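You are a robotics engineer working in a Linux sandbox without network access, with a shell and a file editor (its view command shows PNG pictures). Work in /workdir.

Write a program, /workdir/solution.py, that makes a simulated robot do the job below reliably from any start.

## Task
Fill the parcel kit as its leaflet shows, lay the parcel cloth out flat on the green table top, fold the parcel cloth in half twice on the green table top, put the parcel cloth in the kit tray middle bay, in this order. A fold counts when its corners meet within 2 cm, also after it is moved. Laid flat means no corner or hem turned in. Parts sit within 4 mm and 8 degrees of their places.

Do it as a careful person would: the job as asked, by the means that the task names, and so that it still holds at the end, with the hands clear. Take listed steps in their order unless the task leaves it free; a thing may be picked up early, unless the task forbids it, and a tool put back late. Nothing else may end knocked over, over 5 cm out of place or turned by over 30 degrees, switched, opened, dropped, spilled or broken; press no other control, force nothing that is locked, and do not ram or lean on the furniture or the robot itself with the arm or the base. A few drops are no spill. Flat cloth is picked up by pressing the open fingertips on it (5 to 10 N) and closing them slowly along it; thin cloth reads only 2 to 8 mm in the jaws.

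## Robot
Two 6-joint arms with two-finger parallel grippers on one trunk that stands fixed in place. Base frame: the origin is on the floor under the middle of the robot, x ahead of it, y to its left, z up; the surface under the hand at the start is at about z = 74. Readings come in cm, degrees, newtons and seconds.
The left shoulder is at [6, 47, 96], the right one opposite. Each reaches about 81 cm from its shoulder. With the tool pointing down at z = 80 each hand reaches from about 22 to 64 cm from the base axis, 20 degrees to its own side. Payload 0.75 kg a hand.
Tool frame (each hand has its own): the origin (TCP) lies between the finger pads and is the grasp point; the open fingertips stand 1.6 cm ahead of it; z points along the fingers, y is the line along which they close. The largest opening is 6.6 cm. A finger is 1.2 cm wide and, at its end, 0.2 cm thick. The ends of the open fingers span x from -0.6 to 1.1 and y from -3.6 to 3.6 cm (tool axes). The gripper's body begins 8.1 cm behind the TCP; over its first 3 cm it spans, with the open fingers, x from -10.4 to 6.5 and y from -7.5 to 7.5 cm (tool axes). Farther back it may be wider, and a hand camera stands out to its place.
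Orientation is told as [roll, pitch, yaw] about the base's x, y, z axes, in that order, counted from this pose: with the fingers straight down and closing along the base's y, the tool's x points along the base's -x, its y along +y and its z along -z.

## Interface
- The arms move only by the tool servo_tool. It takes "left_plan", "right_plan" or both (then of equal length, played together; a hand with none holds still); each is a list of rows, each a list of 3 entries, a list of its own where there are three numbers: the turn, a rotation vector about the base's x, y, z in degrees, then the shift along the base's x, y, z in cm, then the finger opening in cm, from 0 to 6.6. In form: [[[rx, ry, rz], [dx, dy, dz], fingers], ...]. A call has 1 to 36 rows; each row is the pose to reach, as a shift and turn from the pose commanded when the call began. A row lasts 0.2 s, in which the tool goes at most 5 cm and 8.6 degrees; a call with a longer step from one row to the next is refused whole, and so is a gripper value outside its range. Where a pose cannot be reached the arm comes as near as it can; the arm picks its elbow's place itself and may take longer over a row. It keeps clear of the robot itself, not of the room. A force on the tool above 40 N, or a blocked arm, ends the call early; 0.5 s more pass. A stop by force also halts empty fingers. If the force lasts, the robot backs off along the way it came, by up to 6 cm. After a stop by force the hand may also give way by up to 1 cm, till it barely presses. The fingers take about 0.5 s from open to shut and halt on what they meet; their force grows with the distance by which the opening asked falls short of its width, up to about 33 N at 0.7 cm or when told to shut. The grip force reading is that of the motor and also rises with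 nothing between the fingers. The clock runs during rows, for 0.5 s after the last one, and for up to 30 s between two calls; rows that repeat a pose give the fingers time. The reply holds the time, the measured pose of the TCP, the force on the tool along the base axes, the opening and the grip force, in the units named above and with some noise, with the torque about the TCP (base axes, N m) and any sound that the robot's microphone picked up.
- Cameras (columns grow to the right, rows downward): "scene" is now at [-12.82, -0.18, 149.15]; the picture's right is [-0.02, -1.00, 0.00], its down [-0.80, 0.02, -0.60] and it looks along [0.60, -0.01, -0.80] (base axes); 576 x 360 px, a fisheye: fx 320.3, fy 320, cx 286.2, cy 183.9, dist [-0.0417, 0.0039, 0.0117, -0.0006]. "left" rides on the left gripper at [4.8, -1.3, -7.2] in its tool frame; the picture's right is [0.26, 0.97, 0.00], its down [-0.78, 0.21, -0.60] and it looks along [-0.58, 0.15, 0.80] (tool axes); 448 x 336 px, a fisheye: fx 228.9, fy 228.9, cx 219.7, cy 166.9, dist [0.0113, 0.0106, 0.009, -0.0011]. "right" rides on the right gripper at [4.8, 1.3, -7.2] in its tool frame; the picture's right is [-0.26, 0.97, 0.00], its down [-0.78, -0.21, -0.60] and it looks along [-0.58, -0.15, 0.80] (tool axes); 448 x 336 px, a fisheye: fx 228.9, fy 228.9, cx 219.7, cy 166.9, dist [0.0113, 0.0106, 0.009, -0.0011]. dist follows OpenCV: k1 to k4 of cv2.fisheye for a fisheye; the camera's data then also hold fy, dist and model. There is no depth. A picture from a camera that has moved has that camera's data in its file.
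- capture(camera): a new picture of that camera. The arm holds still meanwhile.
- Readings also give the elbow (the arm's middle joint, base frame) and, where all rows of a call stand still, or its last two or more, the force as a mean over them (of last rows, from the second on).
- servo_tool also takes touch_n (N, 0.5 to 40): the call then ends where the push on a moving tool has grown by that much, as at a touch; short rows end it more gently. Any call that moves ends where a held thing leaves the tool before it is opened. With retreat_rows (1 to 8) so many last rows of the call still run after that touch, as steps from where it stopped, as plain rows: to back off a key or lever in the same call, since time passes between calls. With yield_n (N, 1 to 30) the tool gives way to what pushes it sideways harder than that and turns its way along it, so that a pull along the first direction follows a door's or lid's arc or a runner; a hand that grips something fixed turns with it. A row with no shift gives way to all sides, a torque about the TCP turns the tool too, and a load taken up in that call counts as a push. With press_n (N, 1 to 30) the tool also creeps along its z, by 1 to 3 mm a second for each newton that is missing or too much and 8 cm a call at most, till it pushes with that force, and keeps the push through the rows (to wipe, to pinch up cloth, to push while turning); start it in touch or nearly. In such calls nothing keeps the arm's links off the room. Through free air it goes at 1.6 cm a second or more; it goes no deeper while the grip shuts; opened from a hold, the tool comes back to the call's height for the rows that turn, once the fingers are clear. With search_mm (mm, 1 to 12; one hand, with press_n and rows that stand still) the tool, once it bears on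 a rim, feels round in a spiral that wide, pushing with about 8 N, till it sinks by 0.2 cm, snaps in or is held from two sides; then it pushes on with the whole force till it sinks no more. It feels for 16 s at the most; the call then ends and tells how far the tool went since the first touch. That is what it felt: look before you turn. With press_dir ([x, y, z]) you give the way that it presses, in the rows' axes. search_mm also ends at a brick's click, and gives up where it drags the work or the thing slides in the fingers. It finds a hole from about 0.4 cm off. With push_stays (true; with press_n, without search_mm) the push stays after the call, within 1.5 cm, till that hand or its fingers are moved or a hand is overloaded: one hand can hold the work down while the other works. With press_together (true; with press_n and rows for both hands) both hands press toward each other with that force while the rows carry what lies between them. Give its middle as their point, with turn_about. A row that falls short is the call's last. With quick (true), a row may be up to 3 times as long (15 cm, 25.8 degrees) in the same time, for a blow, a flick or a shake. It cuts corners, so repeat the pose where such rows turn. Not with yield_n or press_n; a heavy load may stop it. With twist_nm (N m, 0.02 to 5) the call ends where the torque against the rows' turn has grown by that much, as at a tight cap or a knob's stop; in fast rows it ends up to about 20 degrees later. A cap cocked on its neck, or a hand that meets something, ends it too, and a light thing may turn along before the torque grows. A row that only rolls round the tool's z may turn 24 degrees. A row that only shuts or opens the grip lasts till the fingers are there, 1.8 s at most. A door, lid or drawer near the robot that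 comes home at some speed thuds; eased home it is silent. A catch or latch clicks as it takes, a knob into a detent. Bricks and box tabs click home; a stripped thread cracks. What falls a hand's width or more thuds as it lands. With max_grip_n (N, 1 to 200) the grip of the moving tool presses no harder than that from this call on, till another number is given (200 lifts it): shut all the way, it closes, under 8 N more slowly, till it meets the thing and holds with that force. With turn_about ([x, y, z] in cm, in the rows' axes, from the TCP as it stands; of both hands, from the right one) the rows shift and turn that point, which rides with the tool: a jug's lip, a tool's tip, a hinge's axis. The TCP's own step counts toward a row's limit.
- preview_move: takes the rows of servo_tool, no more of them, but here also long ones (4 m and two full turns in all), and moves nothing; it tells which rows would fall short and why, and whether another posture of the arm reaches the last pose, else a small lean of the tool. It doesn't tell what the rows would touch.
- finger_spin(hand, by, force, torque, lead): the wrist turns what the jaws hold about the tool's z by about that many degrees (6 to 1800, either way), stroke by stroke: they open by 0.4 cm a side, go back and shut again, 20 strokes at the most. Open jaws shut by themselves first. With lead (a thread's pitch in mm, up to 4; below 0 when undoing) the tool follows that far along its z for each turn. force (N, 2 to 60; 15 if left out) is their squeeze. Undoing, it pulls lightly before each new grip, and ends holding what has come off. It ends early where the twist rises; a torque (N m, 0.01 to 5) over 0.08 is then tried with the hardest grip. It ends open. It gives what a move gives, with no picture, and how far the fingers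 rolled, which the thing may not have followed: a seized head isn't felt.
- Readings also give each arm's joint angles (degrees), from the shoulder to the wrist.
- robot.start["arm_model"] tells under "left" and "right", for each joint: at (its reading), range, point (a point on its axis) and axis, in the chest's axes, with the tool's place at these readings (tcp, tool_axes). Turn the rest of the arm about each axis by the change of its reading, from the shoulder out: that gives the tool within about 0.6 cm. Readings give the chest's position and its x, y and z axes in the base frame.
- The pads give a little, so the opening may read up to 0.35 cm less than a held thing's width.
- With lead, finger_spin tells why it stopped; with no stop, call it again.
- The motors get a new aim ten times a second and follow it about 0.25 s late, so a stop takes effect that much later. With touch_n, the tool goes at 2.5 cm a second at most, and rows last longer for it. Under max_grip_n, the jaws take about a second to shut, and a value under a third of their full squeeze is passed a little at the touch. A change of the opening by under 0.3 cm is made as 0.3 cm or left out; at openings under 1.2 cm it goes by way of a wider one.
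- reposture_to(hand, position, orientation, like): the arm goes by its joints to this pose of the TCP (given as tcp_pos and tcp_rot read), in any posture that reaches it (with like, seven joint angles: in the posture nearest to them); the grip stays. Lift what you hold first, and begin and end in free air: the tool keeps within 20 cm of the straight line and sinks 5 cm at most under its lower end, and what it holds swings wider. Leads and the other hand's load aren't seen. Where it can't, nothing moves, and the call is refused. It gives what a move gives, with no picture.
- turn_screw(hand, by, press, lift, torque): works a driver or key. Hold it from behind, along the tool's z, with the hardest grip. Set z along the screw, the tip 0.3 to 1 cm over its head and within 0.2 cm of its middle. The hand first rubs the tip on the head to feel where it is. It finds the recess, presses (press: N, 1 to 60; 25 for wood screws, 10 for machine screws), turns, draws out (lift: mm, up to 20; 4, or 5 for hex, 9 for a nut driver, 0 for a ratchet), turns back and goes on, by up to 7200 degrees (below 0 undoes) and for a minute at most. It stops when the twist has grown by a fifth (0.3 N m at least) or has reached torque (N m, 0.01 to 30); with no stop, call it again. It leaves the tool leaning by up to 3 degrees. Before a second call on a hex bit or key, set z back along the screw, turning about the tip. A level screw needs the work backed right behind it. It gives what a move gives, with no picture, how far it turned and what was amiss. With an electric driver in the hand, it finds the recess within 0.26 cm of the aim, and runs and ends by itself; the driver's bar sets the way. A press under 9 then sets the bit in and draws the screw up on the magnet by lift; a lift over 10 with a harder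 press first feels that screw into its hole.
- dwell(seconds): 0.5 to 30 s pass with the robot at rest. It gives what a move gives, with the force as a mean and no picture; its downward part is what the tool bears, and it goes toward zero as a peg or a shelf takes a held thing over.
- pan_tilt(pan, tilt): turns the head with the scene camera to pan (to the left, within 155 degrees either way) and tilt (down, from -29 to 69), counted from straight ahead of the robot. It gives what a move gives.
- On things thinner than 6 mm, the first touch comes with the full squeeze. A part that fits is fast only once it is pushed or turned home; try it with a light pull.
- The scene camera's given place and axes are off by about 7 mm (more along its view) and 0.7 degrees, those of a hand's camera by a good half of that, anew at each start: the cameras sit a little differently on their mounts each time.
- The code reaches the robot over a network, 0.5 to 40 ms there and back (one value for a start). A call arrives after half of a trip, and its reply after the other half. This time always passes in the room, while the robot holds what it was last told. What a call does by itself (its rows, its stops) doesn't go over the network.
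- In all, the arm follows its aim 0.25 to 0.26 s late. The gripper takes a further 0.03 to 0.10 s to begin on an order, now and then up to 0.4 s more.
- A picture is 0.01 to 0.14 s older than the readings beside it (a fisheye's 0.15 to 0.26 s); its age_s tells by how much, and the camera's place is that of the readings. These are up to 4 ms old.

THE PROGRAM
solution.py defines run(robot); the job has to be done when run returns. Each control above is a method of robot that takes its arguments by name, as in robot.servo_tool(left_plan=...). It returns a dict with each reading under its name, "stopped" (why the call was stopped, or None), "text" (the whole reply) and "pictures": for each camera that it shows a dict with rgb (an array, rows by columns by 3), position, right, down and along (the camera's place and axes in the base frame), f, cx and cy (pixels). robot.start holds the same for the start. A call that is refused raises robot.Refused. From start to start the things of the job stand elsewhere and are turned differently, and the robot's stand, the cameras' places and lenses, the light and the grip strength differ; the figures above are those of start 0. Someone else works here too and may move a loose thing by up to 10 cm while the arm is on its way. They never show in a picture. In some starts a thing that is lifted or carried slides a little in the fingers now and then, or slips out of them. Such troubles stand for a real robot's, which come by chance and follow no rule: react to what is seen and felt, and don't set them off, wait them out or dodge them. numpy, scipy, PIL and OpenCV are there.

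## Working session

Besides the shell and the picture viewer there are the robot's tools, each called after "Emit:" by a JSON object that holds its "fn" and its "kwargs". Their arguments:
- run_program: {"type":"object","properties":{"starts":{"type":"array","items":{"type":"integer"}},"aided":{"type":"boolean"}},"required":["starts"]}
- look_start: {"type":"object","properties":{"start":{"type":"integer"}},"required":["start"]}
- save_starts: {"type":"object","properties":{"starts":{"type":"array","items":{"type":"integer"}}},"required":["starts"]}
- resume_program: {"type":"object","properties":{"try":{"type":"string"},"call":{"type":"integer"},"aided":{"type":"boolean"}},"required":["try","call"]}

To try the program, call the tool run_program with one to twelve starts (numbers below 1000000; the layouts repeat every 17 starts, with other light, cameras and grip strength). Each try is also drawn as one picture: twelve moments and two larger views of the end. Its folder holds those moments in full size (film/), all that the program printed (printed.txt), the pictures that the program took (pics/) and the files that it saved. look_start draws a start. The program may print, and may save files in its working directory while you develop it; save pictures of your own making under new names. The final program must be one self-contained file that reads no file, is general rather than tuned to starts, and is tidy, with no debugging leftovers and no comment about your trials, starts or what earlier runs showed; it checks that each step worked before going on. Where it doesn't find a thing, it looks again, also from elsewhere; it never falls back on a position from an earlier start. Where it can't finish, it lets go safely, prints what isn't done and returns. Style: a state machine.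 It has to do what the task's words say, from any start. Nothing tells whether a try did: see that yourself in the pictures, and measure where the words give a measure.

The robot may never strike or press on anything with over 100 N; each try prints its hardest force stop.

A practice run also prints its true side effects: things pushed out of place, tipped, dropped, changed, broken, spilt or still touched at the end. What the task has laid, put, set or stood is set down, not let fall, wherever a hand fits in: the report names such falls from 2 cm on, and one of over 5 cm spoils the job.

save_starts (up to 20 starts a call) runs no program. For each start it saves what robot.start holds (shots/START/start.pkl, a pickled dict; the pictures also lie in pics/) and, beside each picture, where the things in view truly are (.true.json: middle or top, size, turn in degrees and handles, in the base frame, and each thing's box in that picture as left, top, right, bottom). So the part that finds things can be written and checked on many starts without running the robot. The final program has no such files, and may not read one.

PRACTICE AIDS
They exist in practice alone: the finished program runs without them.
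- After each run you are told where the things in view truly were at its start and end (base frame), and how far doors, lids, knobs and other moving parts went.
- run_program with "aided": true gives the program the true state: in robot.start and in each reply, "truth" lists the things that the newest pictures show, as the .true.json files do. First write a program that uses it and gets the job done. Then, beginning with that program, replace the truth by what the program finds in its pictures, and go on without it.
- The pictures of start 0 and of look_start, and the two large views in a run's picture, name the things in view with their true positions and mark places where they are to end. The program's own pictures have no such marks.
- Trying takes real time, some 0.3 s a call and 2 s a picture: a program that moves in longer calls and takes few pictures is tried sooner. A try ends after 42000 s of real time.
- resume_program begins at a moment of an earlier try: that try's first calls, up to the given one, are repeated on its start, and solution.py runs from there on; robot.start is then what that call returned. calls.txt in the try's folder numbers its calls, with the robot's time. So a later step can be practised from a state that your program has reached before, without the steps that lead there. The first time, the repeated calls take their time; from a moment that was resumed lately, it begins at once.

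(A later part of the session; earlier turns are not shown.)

```bash
cd /workdir && ls && wc -l src/*.py dev/*.py
```

```text
## 29 Dec 01:45: 016 fold: hem between hands rolled back, leading finger in a loop dragged cloth. Building own offline cloth sim (dev/jit.py, dev/sim.py) to screen strategies.
dev
pics
runs
shots
solution.py
src
src_014
src_015
src_016
start0
   326 src/a_base.py
   565 src/b_vision.py
    58 src/c_calib.py
   310 src/d_rig.py
   275 src/e_find.py
   143 src/e_outline.py
   554 src/f_kit.py
   325 src/g_cloth.py
   482 src/h_cloth.py
   151 src/z_job.py
    18 dev/a1.py
     8 dev/build.py
    27 dev/cal1.py
    32 dev/cal2.py
     6 dev/cal2g.py
    34 dev/cal3.py
    32 dev/cal4.py
    27 dev/cam.py
    30 dev/carve.py
    24 dev/ck.py
    31 dev/col.py
    33 dev/cv.py
    31 dev/d1.py
   116 dev/dbg.py
   101 dev/e1.py
   154 dev/e2.py
   160 dev/e3.py
   226 dev/e4.py
    40 dev/e5.py
    44 dev/e6.py
    44 dev/e7.py
    52 dev/fake.py
    90 dev/fit0.py
    10 dev/hangs.py
    83 dev/jit.py
    24 dev/kin.py
  3189 dev/lib.py
     6 dev/m.py
    22 dev/prim.py
    23 dev/rounds.py
    13 dev/s1.py
     4 dev/s2.py
     2 dev/s3.py
   210 dev/sim.py
   128 dev/strat.py
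    20 dev/t1.py
     6 dev/t10.py
    47 dev/t11.py
     9 dev/t12.py
    14 dev/t13.py
    12 dev/t14.py
    12 dev/t15.py
    12 dev/t16.py
    11 dev/t17.py
    11 dev/t18.py
    24 dev/t19.py
    10 dev/t2.py
    22 dev/t20.py
    23 dev/t21.py
    38 dev/t22.py
    27 dev/t23.py
    30 dev/t24.py
    27 dev/t25.py
    13 dev/t26.py
     9 dev/t27.py
    11 dev/t28.py
    40 dev/t3.py
     8 dev/t30.py
    14 dev/t31.py
    20 dev/t32.py
    19 dev/t33.py
    19 dev/t4.py
    21 dev/t5.py
    15 dev/t6.py
    13 dev/t7.py
    32 dev/t8.py
    19 dev/t9.py
    10 dev/tops.py
    10 dev/vw.py
  8891 total
```

```bash
cd /workdir && cat dev/strat.py dev/prim.py dev/s3.py
```

```text
from prim import *
import itertools, multiprocessing as mp, time
rng = np.random.default_rng()
def N(sd): return np.r_[rng.normal(0, sd, 2), 0]
class Ear:
    def __init__(e, tip, along, across, angle, margins):
        e.tip, e.along, e.across = tip * (1, 1, 0), along, across; e.start = e.tip + margins[0] * along + margins[1] * across
        e.way = np.cos(np.radians(angle)) * along + np.sin(np.radians(angle)) * across
    def at(e, d): return e.start + d * e.way
def T(way, lean=np.zeros(3), heel=0): return rv(lean) @ tool(hd(way), 0, heel + rng.normal(0, .5))
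def ears(s, tips, along, P):
    across = unit((tips[0] - tips[1]) * (1, 1, 0)); along = np.cross(across, Z) * np.sign(np.cross(across, Z) @ along)
    return {h: Ear(t, along, a, ang, m) for h, t, a, ang, m in zip(s.hands, tips, (-across, across), P['ang'], P['m']) if ang is not None}
def wipe(s, es, depth=4.3, heel=1.5, F=6, z=.7, w=6.6):
    for h, e in es.items(): s.jump(h, e.at(depth) + 4.5 * Z, T(e.way, heel=heel), 0.05)
    press(s, {h: (h.p, None) for h in es}, F, z); s.move({h: (h.p - w / 2 * e.way, None, w) for h, e in es.items()}, vw=6); rise(s, es, 5); s.wait(.1); away(s)
def start(s, layers, short=False):
    "cloth with its length along x; gives the corner ids (held end left/right, tail left/right) or -1 for a crease end"
    if layers == 1:
        s.flat((0, 0), 0 if not short else 90)
    else:
        s.flat(); ax = int(short); s.put(s.folded(s.x, ax, rng.normal(0, .1)) @ rz(90 - 90 * ax).T); s.wait(.35)
def quad(s):
    "left/right tips of the +x end and of the -x end (outline)"
    x = s.x[s.x[:, 2] < 1.5]; f = lambda d: x[(x @ d).argmax()] * (1, 1, 0)
    return np.array([f(X + Y), f(X - Y)]), np.array([f(-X + Y), f(-X - Y)])
def fan(s): c = s.c; return [round(float(v), 1) for v in (c - c.mean(0))[np.argsort(c[:, 2])][:, :2].T.ravel()]
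def trail(s, p0, aw, H, P, z):
    dr = P.get('drag', 4); hl = P.get('heel', 0); R0 = {h: h.R for h in p0}; tu = P.get('bow', .09)
    for u in (1, .75, .5, .25, .1): s.move({h: (p + ((H + dr) * u - tu * H * np.sin(np.pi * u)) * aw + (H * u + .7 + z * (1 - u)) * Z, rv(hl * (1 - u) / .9 * np.cross(aw, Z)) @ R0[h]) for h, p in p0.items()}, 12)
def CL(s, P, layers):
    start(s, layers); tips, tail = quad(s); mid = np.vstack([tips, tail]).mean(0) + P.get('bias', 0) * X; w = P['w']; Ln = (tips - tail)[:, 0].mean(); hs = dict(zip(s.hands[::-1], P['ys']))
    p0 = {h: mid + y * Y + N(.2) for h, y in hs.items()}; pinch(s, {h: (p, T(X), w, 0 * X) for h, p in p0.items()}, P.get('F', 9), .35 * layers); s.snap('pinched ' + str([float(width(h)) for h in hs])); H = Ln / 2 - w / 2
    s.move({h: (p + (H + 3) * Z,) for h, p in p0.items()}); s.wait(.5); s.snap('hang'); c = s.c; log = [str(np.round(c[:, 2] - c[:, 2].mean(), 1).tolist())]
    trail(s, {h: p + (H + 4) * X for h, p in p0.items()}, -X, H, P, .35 * layers); s.move({h: (np.r_[h.p[:2], .7 * layers + .3],) for h in hs}, 8); s.snap('landed')
    s.move({h: (None, None, 3.) for h in hs}); s.move({h: (h.p + P.get('out', 3) * X + 2.5 * Z,) for h in hs}); rise(s, hs); s.wait(.3); away(s); s.snap('up'); s.pk = s.x.copy()
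    return log + [score(s, layers)]
def packet(s):
    "twice folded, tips at (-x,-y), length along x"
    if not hasattr(s, 'pk'):
        s.flat(); s.put(s.folded(s.x, 0, 0) @ rz(90).T); s.wait(.4); x = s.x.copy(); x[:, 2] = np.minimum(x[:, 2], 1.0); y = s.folded(x, 0, 0, 1.2)
        top = x[:, 0] > 2; y[top, 0] += np.clip((x[top, 0] - 2) / 8, 0, 1) * (x[top, 0] + y[top, 0]) * -1; s.put(y); s.wait(1.); s.pk = s.x.copy()
    s.put(s.pk); s.wait(.05)
def ST(s, P, layers):
    packet(s); log = [score(s, 2)]; h = s.R; tip = s.c.mean(0) * (1, 1, 0); lo, hi = s.x.min(0) * (1, 1, 0), s.x.max(0) * (1, 1, 0); mid = (lo + hi) / 2
    p = tip + np.r_[P['at'], 0] + N(.2); way = vec(P['way']); w = P['w']; draw = P.get('draw', 0) * w / 2 * way; s.snap('start')
    pinch(s, {h: (p, T(way), w, draw)}, P.get('F', 10), 1.3, 3.5); s.snap('pinched %.2f' % width(h)); log.append(score(s, 2)); p0 = h.p * (1, 1, 0); aw = unit(mid - p0)
    H = ((s.pk - p0) @ aw).max(); s.move({h: (p0 + .4 * H * aw + .55 * H * Z,)}); s.move({h: (p0 + (H + 3) * aw + (H + 4) * Z,)}, 20); s.wait(.5); s.snap('hang'); log.append(score(s, 2))
    dr = P.get('drag', 4)
    for u in (1, .75, .5, .25, .1): s.move({h: (p0 + ((H + dr) * u - .09 * H * np.sin(np.pi * u)) * aw + (H * u + .7 + 1.3 * (1 - u)) * Z,)}, 12)
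    s.snap('low'); rel = P.get('rel', 'undo')
    if rel == 'undo': press(s, {h: (p0, None)}, 6, 1.3); log.append(score(s, 2)); s.snap('landed'); s.move({h: (h.p - draw, None, w)}, vw=6)
    else: s.move({h: (p0 + rel[0] * Z,)}, 8); log.append(score(s, 2)); s.snap('landed'); s.move({h: (h.p - draw * rel[1] / w, None, rel[1])}, vw=6)
    rise(s, [h]); s.wait(.2); away(s); s.snap('up'); es = {h: Ear(tip, X, Y, 45, (0, 0))}
    return log + finish(s, es, P, 2, [])
def finish(s, es, P, layers, log):
    log.append(score(s, layers))
    for k, wp in enumerate(P.get('wipes', ())):
        wipe(s, {h: Ear(e.tip + N(.2), e.along, e.across, wp[0], wp[1]) for h, e in es.items()}, *wp[2:], z=.35 * 2 * layers); s.snap('wipe%d' % k); log.append(score(s, layers))
    return log
def score(s, layers):
    c = s.c[:, :2]; D = np.linalg.norm(c[:, None] - c, axis=-1)
    if layers == 2: return round(float(D.max()), 1)
    return round(float(min(max(D[0, 1], D[2, 3]), max(D[0, 3], D[1, 2]))), 1)
def take(s, P, layers, tries=0):
    start(s, layers, P.get('short', False)); tips, tail = quad(s); es = ears(s, tips + [N(.2), N(.2)], -X, P); w = P['w']; Ln = (tips - tail)[:, 0].mean()
    pinch(s, {h: (e.at(w / 2), T(e.way, P.get('pitch', (0, 0))[0] * Y), w, w / 2 * e.way) for h, e in es.items()}, 8, .35 * layers); s.snap('pinched ' + str([float(width(h)) for h in es]))
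    if min(width(h) for h in es) < (.25, .85)[layers - 1] and tries < 3: return take(s, P, layers, tries + 1)
    return es, tips, tail, w, Ln
def seen_tail(s, side):
    x = s.x[(s.x[:, 2] < 1.0)]; f = lambda d: x[(x @ d).argmax()] * (1, 1, 0) + N(.2)
    return np.array([f(side * X + Y), f(side * X - Y)])
def U(s, P, layers):
    es, tips, tail, w, Ln = take(s, P, layers); p0 = {h: h.p * (1, 1, 0) for h in es}; hem = np.mean([(e.at(w) - e.tip) @ e.along for e in es.values()]); H = Ln - hem
    dr = P.get('drag', 4.5); stops = [(-.35 * H, .5 * H), (-.6 * H, H + 3), (-.6 * H, H + .7 + P.get('up', 0)), (-.6 * H - dr - .22 * H - 1.3, .78 * H), (-.6 * H - dr - Ln / 2 - 1.5, H - Ln / 2 + .5)]
    for k, (a, b) in enumerate(stops):
        s.move({h: (p0[h] + a * X + b * Z,) for h in es}, 20 if k < 2 else 12)
        if k == 1: s.wait(.7); s.snap('hang')
    s.snap('tail'); ts = ears(s, seen_tail(s, 1), -X, P); land = {h: e.at(w) for h, e in ts.items()}; p1 = {h: h.p.copy() for h in es}
    for u in (.72, .48, .25): s.move({h: (land[h] + Z + (p1[h] - land[h] - Z) * (u - .1 * np.sin(np.pi * u) * X) + P.get('arc', 1.5) * Z * np.sin(np.pi * u),) for h in es}, 12)
    s.snap('over'); z = .35 * 2 * layers
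    if P.get('rel', 'undo') == 'undo':
        s.move({h: (land[h] + (z + 1) * Z,) for h in es}, 10); press(s, {h: (land[h], None) for h in es}, 6, z); s.snap('landed')
        s.move({h: (h.p - w / 2 * e.way, None, w) for h, e in ts.items()}, vw=6)
    else:
        s.move({h: (land[h] + (z + P['rel'][0]) * Z,) for h in es}, 10); s.snap('landed'); g = P['rel'][1]
        s.move({h: (h.p - g / 2 * e.way, None, g) for h, e in ts.items()}, vw=6)
    s.snap('opened'); rise(s, es); s.wait(.2); away(s); s.snap('up'); return finish(s, ts, P, layers, [])
def F(s, P, layers):
    es, tips, tail, w, Ln = take(s, P, layers); ts = ears(s, tail + [N(.2), N(.2)], X, P); z = .35 * 2 * layers; pa, pb = P.get('pitch', (0, 0))
    hem = np.mean([(e.at(w) - e.tip) @ e.along for e in es.values()]); r = Ln / 2 - hem; R0 = {h: rv(-pa * Y) @ h.R for h in es}; p0 = {h: h.p * (1, 1, 0) for h in es}
    land = {h: e.at(w) + P.get('back', 0) * X for h, e in ts.items()}; spin = {h: P.get('spin', 1) * ((hd(-ts[h].way) - hd(e.way) + 90) % 180 - 90) for h, e in es.items()}
    for h in es:
        if abs(P['ang'][s.hands.index(h)] - 45) < 1: spin[h] = P.get('spin', 1) * (-90 if h is s.L else 90)
    heel = {h: P.get('heel', 0) * np.cross(e.way, Z) for h, e in ts.items()}; hu = lambda h, u: rv(heel[h] * np.clip(u * 1.3, 0, 1))
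    for u in (.2, .4, .6, .8, .92):
        a = np.pi * u; s.move({h: (p0[h] + (land[h] - p0[h]) * (1 - np.cos(a)) / 2 + (z + .5 + P.get('arc', .8) * r * np.sin(a)) * Z, hu(h, u) @ rv((pa + u * (pb - pa)) * Y) @ rz(u * spin[h]) @ R0[h]) for h in es})
        if u == .6: s.snap('over')
    up, g = P.get('rel', (.3, 4)); s.move({h: (land[h] + (z + up) * Z, hu(h, 1) @ rv(pb * Y) @ rz(spin[h]) @ R0[h]) for h in es}, 8); s.snap('landed')
    s.move({h: (h.p + g / 2 * (rv(heel[h]) @ e.way) * (P.get('heel', 0) > 0), None, g) for h, e in ts.items()}); s.wait(.2); s.snap('opened'); o = P.get('out', (0, 6)); s.move({h: (h.p - o[0] * e.way + o[1] * Z,) for h, e in ts.items()}, 10); rise(s, es, 8); s.wait(.2); away(s); s.snap('up')
    return finish(s, ts, P, layers, [])
MODELS = [dict(), dict(leg=1.7, nx=21, ny=29), dict(leg=1.1, nx=17, ny=24, shear=.02, muc=1.), dict(leg=1.5, alt=True, shear=.1, mut=.6)]
SIM = None
def job(a):
    global rng
    f, P, layers, seed = a; rng.bit_generator.state = np.random.default_rng(seed).bit_generator.state; np.random.seed(seed); s = SIM
    out = f(s, P, layers); return out, s.film, s.c
def bench(cases, models=(0, 1), reps=2, films=False):
    "cases: (f, P, layers)"
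    def work(q, ms):
        global SIM
        for m in ms:
            SIM = Sim(**MODELS[m])
            for i, c in enumerate(cases):
                for r in range(reps): q.put((i, m, r, job((*c, 100 * m + r))))
            SIM = None; jit.keep.clear(); jit.top = 0; jit.consts.clear()
    q = mp.Queue(); ps = [mp.Process(target=work, args=(q, models[k::2])) for k in (0, 1)]; [p.start() for p in ps]; t = time.time()
    res = {}
    for _ in range(len(cases) * len(models) * reps): i, m, r, o = q.get(timeout=900); res[i, m, r] = o
    for i, c in enumerate(cases): print(i, c[0].__name__, c[2], c[1], '\n   ', ' | '.join(' '.join('>'.join(map(str, res[i, m, r][0])) for r in range(reps)) for m in models))
    print('%.0f s' % (time.time() - t)); import pickle; pickle.dump(res, open('/workdir/dev/bench.pkl', 'wb'))
def view(keys, frames=slice(None), **kw):
    import pickle; res = pickle.load(open('/workdir/dev/bench.pkl', 'rb')); ims = []; sims = {}
    for key in keys:
        s = sims.get(key[1]) or Sim(**MODELS[key[1]]); sims[key[1]] = s; o, film, c = res[key]
        centre = kw.get('centre', c.mean(0)); size = kw.get('size', (320, 220)); fr = film[frames] if isinstance(frames, slice) else [film[k] for k in frames]
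        ims.append(np.hstack([s.draw(x, f'{key} {n}', centre + kw.get('off', 0), kw.get('az', 215), kw.get('el', 35), kw.get('span', 30), size) for n, x in fr]))
    w = max(i.shape[1] for i in ims); cv2.imwrite('/workdir/pics/a.png', np.vstack([np.pad(i, ((0, 0), (0, w - i.shape[1]), (0, 0))) for i in ims])[..., ::-1])
from sim import *
def hd(v): return np.degrees(np.arctan2(v[1], v[0]))
def vec(a): return np.array([np.cos(np.radians(a)), np.sin(np.radians(a)), 0])
def press(s, goals, F=8, z=.3):
    "goals: hand -> (xy point, R or None); goes down until pressing with F"
    s.move({h: (np.r_[p[:2], min(h.p[2], z + 1.2)], R) for h, (p, R) in goals.items()})
    s.move({h: (np.r_[p[:2], z - F / 12], R) for h, (p, R) in goals.items()}, 5); s.wait(.1)
def pinch(s, goals, F=8, z=.3, up=2.):
    "goals: hand -> (point, R, opening, draw)"
    for h, (p, R, w, d) in goals.items(): s.jump(h, np.r_[p[:2], 3.5], R, w)
    press(s, {h: g[:2] for h, g in goals.items()}, F, z)
    s.move({h: (h.p + g[3], None, -.7) for h, g in goals.items()}); s.wait(.15)
    s.move({h: (np.r_[h.p[:2], up],) for h in goals}, 8)
def through(s, ways, v=14, name=None):
    "ways: hand -> list of (p, R)"
    for k, st in enumerate(zip(*ways.values())):
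        s.move(dict(zip(ways, st)), v)
        if name: s.snap(f'{name}{k}')
def rise(s, hs, z=7): s.move({h: (np.r_[h.p[:2], z],) for h in hs}, 18)
def away(s):
    for h, y in zip(s.hands, (60, -60)): s.jump(h, (0, y, 30))
def width(h): return round(h.w + h.dw, 2)
from strat import *
bench([(CL,dict(ys=(0,),w=6.2),2),(CL,dict(ys=(-3,),w=6.2,heel=35),2),(CL,dict(ys=(-5.5,5.5),w=6.2,heel=35),2),(CL,dict(ys=(-15,15),w=5.,heel=35),1)],reps=1,models=(0,1,2,3))
```

```bash
cd /workdir && cat dev/sim.py
```

```text
"""Offline cloth model (dev only). Table at z=0, cm, vertex mass 1."""
import sys, numpy as np, cv2; sys.path.insert(0, '/workdir/dev')
from jit import *
import jit
from scipy.spatial.transform import Rotation as Ro, Slerp
X, Y, Z = np.eye(3); G = 650.; DT = 2e-4; SUB = 15; NAR = 4; TICK = DT * SUB * NAR
def unit(v): return v / np.linalg.norm(v)
def rz(a): return Ro.from_rotvec(np.radians(a) * Z).as_matrix()
def rv(v): return Ro.from_rotvec(np.radians(v)).as_matrix()
def tool(closing, pitch=0, heel=0):
    "fingers down, closing along this heading; pitch leans the fingers' direction toward closing-90; heel lowers the +closing finger"
    return rz(closing - 90) @ rv(-pitch * Y) @ rv(-heel * X) @ np.diag([-1., 1, -1])
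class Hand:
    def __init__(h, p): h.p = np.array(p, float); h.R = tool(90); h.w = 4.; h.dz = 0; h.dw = 0; h.F = np.zeros(3); h.grip = 0; h.roll = 0
    @property
    def tip(h): return h.p + h.dz * Z
    def verts(h):
        w = max(h.w + h.dw, 0); out = []
        for s in (1, -1):
            out += [(x, s * (w / 2 + t), 0) for x, t in ((-.7, 0), (.7, 0), (.7, .2), (-.7, .2))]
            out += [(x, s * (w / 2 + t), -6.6) for x, t in ((-2.8, 0), (3., 0), (3., 2.4), (-2.8, 2.4))]
        return h.tip + np.array(out) @ (h.R @ rv(h.roll * X)).T
BOX = [(0, 1, 2), (0, 2, 3)] + [t for k in range(4) for t in ((k, (k + 1) % 4, 4 + (k + 1) % 4), (k, 4 + (k + 1) % 4, 4 + k))]
class Sim:
    def __init__(s, nx=19, ny=26, leg=1.3, shear=.05, mut=.45, muc=.8, muf=1.6, gap=.36, alt=False):
        s.nx, s.ny = nx, ny; n = s.n = nx * ny; s.NEWTON = 1.5e5
        s.rest = np.array([(x, y, 0) for x in np.linspace(-14.5, 14.5, nx) for y in np.linspace(-20.3, 20.3, ny)])
        I = np.arange(n).reshape(nx, ny); s.I = I; s.corners = [I[0, -1], I[-1, -1], I[-1, 0], I[0, 0]]; T = []
        for i in range(nx - 1):
            for j in range(ny - 1):
                a, b, c, d = I[i, j], I[i + 1, j], I[i + 1, j + 1], I[i, j + 1]
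                T += [(a, b, d), (b, c, d)] if alt and (i + j) % 2 else [(a, b, c), (a, c, d)]
        s.nt = len(T); T += [tuple(n + 8 * f + np.array(t)) for f in range(4) for t in BOX]; s.T = T = np.array(T)
        opp = {}
        for t in T:
            for k in range(3): opp.setdefault(tuple(sorted((t[k], t[k - 1]))), []).append(t[k - 2])
        E = np.array(sorted(opp)); ne = (E[:, 0] < n).sum(); N = n + 32
        def rec(*cols): return np.ascontiguousarray(np.repeat(np.stack(cols, 1).astype(float)[..., None], 4, -1))
        d = s.rest[E[:ne, 0]] - s.rest[E[:ne, 1]]; diag = np.abs(d[:, 0] * d[:, 1]) > .1
        ED = rec(E[:ne, 0], E[:ne, 1], np.linalg.norm(d, axis=1), np.where(diag, 3e6 * shear, 3e6))
        area = 29 * 40.6 / (nx - 1) / (ny - 1); B = leg ** 3 * G / area; H = []
        for (a, b), o in opp.items():
            if a < n and len(o) == 2:
                p = s.rest[[a, b, *o]]; cot = lambda u, v: u @ v / np.linalg.norm(np.cross(u, v))
                c01, c02, c03, c04 = cot(p[1] - p[0], p[2] - p[0]), cot(p[1] - p[0], p[3] - p[0]), cot(p[0] - p[1], p[2] - p[1]), cot(p[0] - p[1], p[3] - p[1])
                H.append([a, b, *o, *(np.array([c03 + c04, c01 + c02, -c01 - c03, -c02 - c04]) * np.sqrt(B / area))])
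        HI = rec(*np.array(H).T)
        P = s.P = np.zeros((N, 7, 4)); P[:n, 4] = 0; P[n:, 4] = 1     # x, v, f, table spring, kinematic, force sum
        EE = rec(E[:, 0], E[:, 1]); TT = rec(*T.T); bE = np.zeros((len(E), 2, 4)); bT = np.zeros((len(T), 2, 4))
        CV = np.zeros((30000, 5, 4)); CE = np.zeros((60000, 5, 4)); K = np.zeros((30000, 13, 4))
        s.SP = SP = np.zeros((N * len(T) + len(E) ** 2, 2, 4)); ncv, nce, nk, now = var(), var(), var(), var(); s.counts = ncv, nce, nk; s.now = now
        M = .8; W = (1, 1, 1, 0)
        def vt(r):
            p, a, b, c = (Row(P, r[k])[0] for k in range(4)); u, v, q = b - a, c - a, p - a
            uu, uv, vv, qu, qv = u @ u, u @ v, v @ v, q @ u, q @ v; inv = 1 / (uu * vv - uv * uv + 1e-9)
            l, m = (vv * qu - uv * qv) * inv, (uu * qv - uv * qu) * inv
            return l, m, q - u * l - v * m, vmin(vmin(l, m), 1 - l - m)
        def ee(r):
            a, b, c, d = (Row(P, r[k])[0] for k in range(4)); u, v, q = b - a, d - c, a - c
            uu, uv, vv, qu, qv = u @ u, u @ v, v @ v, q @ u, q @ v
            l = clip((uv * qv - vv * qu) / (uu * vv - uv * uv + 1e-7), 0, 1); m = clip((uv * l + qv) / vv, 0, 1); l = clip((uv * m - qu) / uu, 0, 1)
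            return l, m, q + u * l - v * m
        @compiled
        def broad():
            for A, bb, k in ((EE, bE, 2), (TT, bT, 3)):
                for i in loop(0, len(A)):
                    r = Row(A, i); ps = [Row(P, r[j])[0] for j in range(k)]; b = Row(bb, i)
                    b[0] = vmin(vmin(ps[0], ps[1]), ps[-1]) - (gap + M) / 2 * (1 if k == 2 else 2); b[1] = vmax(vmax(ps[0], ps[1]), ps[-1]) + (gap + M) / 2 * (1 if k == 2 else 2)
            ncv.set(0); nce.set(0)
            for i in loop(0, N):
                p = Row(P, i)[0]; lim = var(len(T))
                with less(n - .5, i): lim.set(s.nt)
                for j in loop(0, lim):
                    b = Row(bT, j)
                    with allless(b[0], p), allless(p, b[1]):
                        t = Row(TT, j); c = Row(CV, ncv); c[0] = i; c[1] = t[0]; c[2] = t[1]; c[3] = t[2]; c[4] = i * len(T) + j
                        z = (t[0] - i) * (t[1] - i) * (t[2] - i)
                        with less(.5, z * z):
                            l, m, d, ins = vt(c)
                            with less(-.5, ins), less(d @ d, (gap + M) ** 2), less(ncv, len(CV) - 1): ncv.set(ncv + 1)
            for i in loop(0, int(ne)):
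                a = Row(bE, i); lo, hi = a[0], a[1]; e = Row(EE, i); e0, e1 = e[0], e[1]
                for j in loop(i + 1, len(E)):
                    b = Row(bE, j)
                    with allless(b[0], hi), allless(lo, b[1]):
                        t = Row(EE, j); t0, t1 = t[0], t[1]; z = (t0 - e0) * (t0 - e1) * (t1 - e0) * (t1 - e1)
                        with less(.5, z * z):
                            c = Row(CE, nce); c[0] = e0; c[1] = e1; c[2] = t0; c[3] = t1; c[4] = i * len(E) + j + N * len(T)
                            d = ee(c)[2]
                            with less(d @ d, (gap + M) ** 2), less(nce, len(CE) - 1): nce.set(nce + 1)
        def add(c, ws, d, share):
            dist = sqrt(d @ d + 1e-12); kin = vmax(Row(P, c[0])[4], Row(P, c[3])[4]); reach = gap + kin * (.2 - gap)
            with less(dist, reach + .14), less(nk, len(K) - 1):
                k = Row(K, nk); nk.set(nk + 1)
                for j in range(4): k[j] = c[j]; k[4 + j] = ws[j]
                k[8] = d / dist; k[9] = reach; k[10] = muc + kin * (muf - muc); k[11] = c[4]; k[12] = (2e6 + kin * 2.5e6) * share
                sp = Row(SP, c[4]); old = sp[0]
                with less(old[3], now - 1.5): sp[0] = 0
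                with less(now - 1.5, old[3]), less(sp[1] @ k[8], -.5), less(dist, .25), less(.5, C(share)): k[8] = -k[8]
                sp[0] = sp[0] * W + now * (0, 0, 0, 1); sp[1] = k[8]
        @compiled
        def advance():
            for _ in loop(0, NAR):
                nk.set(0); now.set(now + 1)
                for i in loop(0, ncv):
                    c = Row(CV, i); l, m, d, ins = vt(c)
                    with less(0, ins): add(c, (1, l + m - 1, -l, -m), d, 1)
                for i in loop(0, nce):
                    c = Row(CE, i); l, m, d = ee(c)
                    add(c, (1 - l, l, m - 1, -m), d, clip(l * (1 - l) * 50, .3, 1) * clip(m * (1 - m) * 50, .3, 1))
                for i in loop(0, N): Row(P, i)[6] = 0
                for i in loop(0, nk):
                    k = Row(K, i)
                    for j in range(4): p = Row(P, k[j]); w = k[4 + j]; p[6] = p[6] + vmax(w, -w) * k[12] * (1 - p[4])
                for i in loop(0, nk):
                    k = Row(K, i); ls = [Row(P, k[j])[6] * k[4 + j] for j in range(4)]; ls = [vmax(l, -l) for l in ls]
                    k[12] = k[12] * vmin(1, 1.6e7 / ((ls[0] + ls[1]) + (ls[2] + ls[3]) + 1))
                for _ in loop(0, SUB):
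                    for i in loop(0, int(ne)):
                        e = Row(ED, i); a, b = Row(P, e[0]), Row(P, e[1]); d = b[0] - a[0]; L = sqrt(d @ d); d = d * (1 / L)
                        f = d * ((L - e[2] + ((b[1] - a[1]) @ d) * 1e-4) * e[3]); a[2] = a[2] + f; b[2] = b[2] - f
                    for i in loop(0, len(HI)):
                        h = Row(HI, i); ps = [Row(P, h[j]) for j in range(4)]; ws = [h[4 + j] for j in range(4)]
                        ts = [(p[0] + p[1] * .02) * w for p, w in zip(ps, ws)]; t = (ts[0] + ts[1]) + (ts[2] + ts[3])
                        for p, w in zip(ps, ws): p[2] = p[2] - t * w
                    for i in loop(0, nk):
                        k = Row(K, i); ps = [Row(P, k[j]) for j in range(4)]; ws = [k[4 + j] for j in range(4)]; nn = k[8]
                        ts = [p[0] * w for p, w in zip(ps, ws)]; pen = k[9] - ((ts[0] + ts[1]) + (ts[2] + ts[3])) @ nn
                        with less(0, pen):
                            ts = [p[1] * w for p, w in zip(ps, ws)]; v = (ts[0] + ts[1]) + (ts[2] + ts[3]); vn = v @ nn
                            fn = vmax(pen - vn * 1.2e-4, 0); sp = Row(SP, k[11]); old = sp[0]; u = old * W + v * DT; u = u - nn * (u @ nn)
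                            ft = u + (v - nn * vn) * 1e-4; r = vmin(k[10] * fn / sqrt(ft @ ft + 1e-18), 1); sp[0] = u * r + old * (0, 0, 0, 1)
                            f = (nn * fn - ft * r) * k[12]
                            for p, w in zip(ps, ws): p[2] = p[2] + f * w
                    for i in loop(0, n):
                        p = Row(P, i); x, v = p[0], p[1]; f = var(p[2] + (0, 0, -G, 0) - v * 2.); pen = p[5] - x[2]
                        with less(0, pen):
                            fn = vmax(pen - v[2] * 1.2e-4, 0); u = (p[3] + v * DT) * (1, 1, 0, 0); r = vmin(mut * fn / sqrt(u @ u + 1e-18), 1); u = u * r; p[3] = u
                            f.set(f + (fn * (0, 0, 1, 0) - u) * 5e6)
                        v = v + f * DT; v = v * vmin(150 / sqrt(v @ v + 1e-9), 1); p[1] = v; p[0] = x + v * DT; p[2] = 0
                    for i in loop(n, N):
                        p = Row(P, i); p[0] = p[0] + p[1] * DT; p[5] = p[5] + p[2]; p[2] = 0
        s.broad, s.advance = broad, advance; s.flat()
    @property
    def x(s): return s.P[:s.n, 0, :3]
    @property
    def c(s): return s.x[s.corners].copy()
    def flat(s, centre=(0, 0), yaw=0): s.put(s.rest @ rz(yaw).T + (*centre, .12))
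    def put(s, x):
        s.P[:, :4] = 0; s.now.value[:] += 9; s.x[:] = x; s.P[:s.n, 5] = .12 + np.random.uniform(0, .07, (s.n, 1)); s.hands = [Hand((0, 60, 30)), Hand((0, -60, 30))]; s.L, s.R = s.hands; s.place(); s.film = []
    def place(s): s.P[s.n:, 0, :3] = np.vstack([h.verts() for h in s.hands])
    def tick(s):
        n = s.n; s.P[n:, 1, :3] = (np.vstack([h.verts() for h in s.hands]) - s.P[n:, 0, :3]) / TICK
        s.P[n:, 5] = 0; s.broad(); s.advance()
        for k, h in enumerate(s.hands):
            q = s.P[n + 16 * k:n + 16 * k + 16]; f = q[:, 5, :3] / (SUB * NAR); f[:, 2] += np.maximum(-q[:, 0, 2], 0) * 3e6
            h.F = f.sum(0) / s.NEWTON; y = h.R[:, 1]; h.grip = (f[:8].sum(0) - f[8:].sum(0)) @ y / 2 / s.NEWTON
            h.dz += np.clip((h.F[2] - h.dz * 12) / 220, -.06, .1); h.dw = max(0, -h.w, h.dw + np.clip((h.grip - min(h.dw * 14, 6.5)) / 200, -.06, .15))
            h.roll += np.clip((np.cross(q[:, 0, :3] - h.tip, f).sum(0) @ h.R[:, 0] / s.NEWTON - h.roll * 12) / 40, -.3, .3)
    def wait(s, t):
        for _ in range(int(t / TICK)): s.tick()
    def jump(s, h, p, R=None, w=None):
        h.p = np.array(p, float); h.R = h.R if R is None else R; h.w = h.w if w is None else w; h.dz = h.dw = h.roll = 0; s.place()
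    def move(s, goals, v=14., vw=7.):
        "goals: hand -> (p, R, w), any of them None"
        st = {h: (h.p.copy(), h.R.copy(), h.w) for h in goals}
        g = {h: [a if b is None else b for a, b in zip(st[h], (*goals[h], None, None))] for h in goals}
        rot = {h: Ro.from_matrix(g[h][1] @ st[h][1].T).as_rotvec() for h in goals}
        t = max(max(np.linalg.norm(g[h][0] - st[h][0]) / v, np.linalg.norm(rot[h]) / 1.6, abs(g[h][2] - st[h][2]) / vw) for h in goals)
        m = max(int(t / TICK), 1)
        for u in np.arange(1, m + 1) / m:
            for h in goals: h.p = st[h][0] + u * (g[h][0] - st[h][0]); h.R = Ro.from_rotvec(u * rot[h]).as_matrix() @ st[h][1]; h.w = st[h][2] + u * (g[h][2] - st[h][2])
            s.tick()
    def gaps(s):
        c = s.c; d = lambda a, b: round(float(np.linalg.norm(c[a] - c[b])), 1)
        return dict(d01=d(0, 1), d32=d(3, 2), d03=d(0, 3), d12=d(1, 2), d02=d(0, 2), d13=d(1, 3))
    def tangles(s):
        from scipy.spatial import cKDTree
        x = s.x; T = s.T[:s.nt]; E = np.unique(np.sort(np.vstack([T[:, [0, 1]], T[:, [1, 2]], T[:, [2, 0]]]), 1), axis=0)
        pr = cKDTree(x[E].mean(1)).sparse_distance_matrix(cKDTree(x[T].mean(1)), 2.6, output_type='ndarray'); e, t = E[pr['i']], T[pr['j']]
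        ok = ~(e[:, :, None] == t[:, None]).any((1, 2)); e, t = x[e[ok]], x[t[ok]]; A = np.stack([t[:, 1] - t[:, 0], t[:, 2] - t[:, 0], e[:, 0] - e[:, 1]], -1)
        ok = np.abs(np.linalg.det(A)) > 1e-6; u = np.linalg.solve(A[ok], (e[:, 0] - t[:, 0])[ok][..., None])[..., 0]
        return int(((u > 0).all(1) & (u[:, 0] + u[:, 1] < 1) & (u[:, 2] < 1)).sum())
    def snap(s, name=''): s.film.append((name + (' T%d' % s.tangles()), s.P[:, 0, :3].copy()))
    def draw(s, x, name, centre, az, el, span, size):
        d = -np.array([np.cos(np.radians(el)) * np.cos(np.radians(az)), np.cos(np.radians(el)) * np.sin(np.radians(az)), np.sin(np.radians(el))])
        r = unit(np.cross(d, Z)); u = np.cross(d, r); w, h = size; k = w / span; q = (x - centre) @ np.array([r, u, d]).T * (k, k, 1) + (w / 2, h / 2, 0)
        im = np.zeros((h, w, 3), np.uint8); im[:] = (60, 110, 70); zb = np.full((h, w), 1e9); light = unit(np.array([-.4, .5, 1]) - .6 * d)
        for i, t in enumerate(s.T):
            a = q[t]; lo, hi = np.maximum(a[:, :2].min(0).astype(int), 0), np.minimum(a[:, :2].max(0).astype(int) + 1, (w, h))
            if (hi <= lo).any() or abs(np.linalg.det(np.c_[a[:, :2], np.ones(3)])) < 1e-3: continue
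            gx, gy = np.meshgrid(np.arange(lo[0], hi[0]), np.arange(lo[1], hi[1])); b = np.stack([gx, gy, np.ones_like(gx)], -1) @ np.linalg.inv(np.c_[a[:, :2], np.ones(3)])
            z = b @ a[:, 2]; Zb = zb[lo[1]:hi[1], lo[0]:hi[0]]; m = (b.min(-1) >= 0) & (z < Zb); nrm = unit(np.cross(x[t[1]] - x[t[0]], x[t[2]] - x[t[0]]))
            sh = .4 + .6 * abs(nrm @ light); I = im[lo[1]:hi[1], lo[0]:hi[0]]
            if i >= s.nt: m &= (gx + gy) % 2 == 0; I[m] = 90 * sh; continue
            I[m] = np.array((245, 230, 200) if nrm @ d < 0 else (170, 200, 250)) * sh; Zb[m] = z[m]
            edge = np.abs(b @ s.rest[t][:, :2]); I[m & ((edge[..., 0] > 14.35) | (edge[..., 1] > 20.15))] = (200, 30, 30)
        for j, c in enumerate(s.corners): cv2.putText(im, str(j), tuple(q[c, :2].astype(int)), 0, .4, (0, 0, 0), 1)
        cv2.putText(im, name, (3, 12), 0, .4, (255, 255, 0), 1); return im
    def show(s, centre=(0, 0, 3), az=215, el=30, span=55, size=(400, 260), cols=4, film=None, path='/workdir/pics/a.png'):
        ims = [s.draw(x, name, np.array(centre), az, el, span, size) for name, x in film or s.film]; ims += [ims[0] * 0] * (-len(ims) % cols)
        cv2.imwrite(path, np.vstack([np.hstack(ims[i:i + cols]) for i in range(0, len(ims), cols)])[..., ::-1])
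    def folded(s, x, axis, at, r=.6, lift=0):
        "folds the part with coordinate > at over (rough start state)"
        x = x.copy(); u = x[:, axis] - at + np.pi * r / 2; h = x[:, 2] - .12; a = np.clip(u / r, 0, np.pi); m = u > 0
        x[m, axis] = (at - np.pi * r / 2 + (r - h) * np.sin(a) - np.maximum(u - np.pi * r, 0))[m]; x[m, 2] = (.12 + r - (r - h) * np.cos(a))[m]; return x
if __name__ == '__main__':
    import time
    s = Sim(); t = time.time(); s.put(s.folded(s.x, 0, 0)); s.wait(1); print(time.time() - t, s.x[:, 2].max(), s.c.round(2), [v.value[0] for v in s.counts])
    t = time.time(); s.put(s.folded(s.x, 1, 0, 2.2)); s.wait(1); print(time.time() - t, s.x[:, 2].max(), s.c.round(2), [v.value[0] for v in s.counts], np.abs(s.P[:s.n, 1]).max())
```

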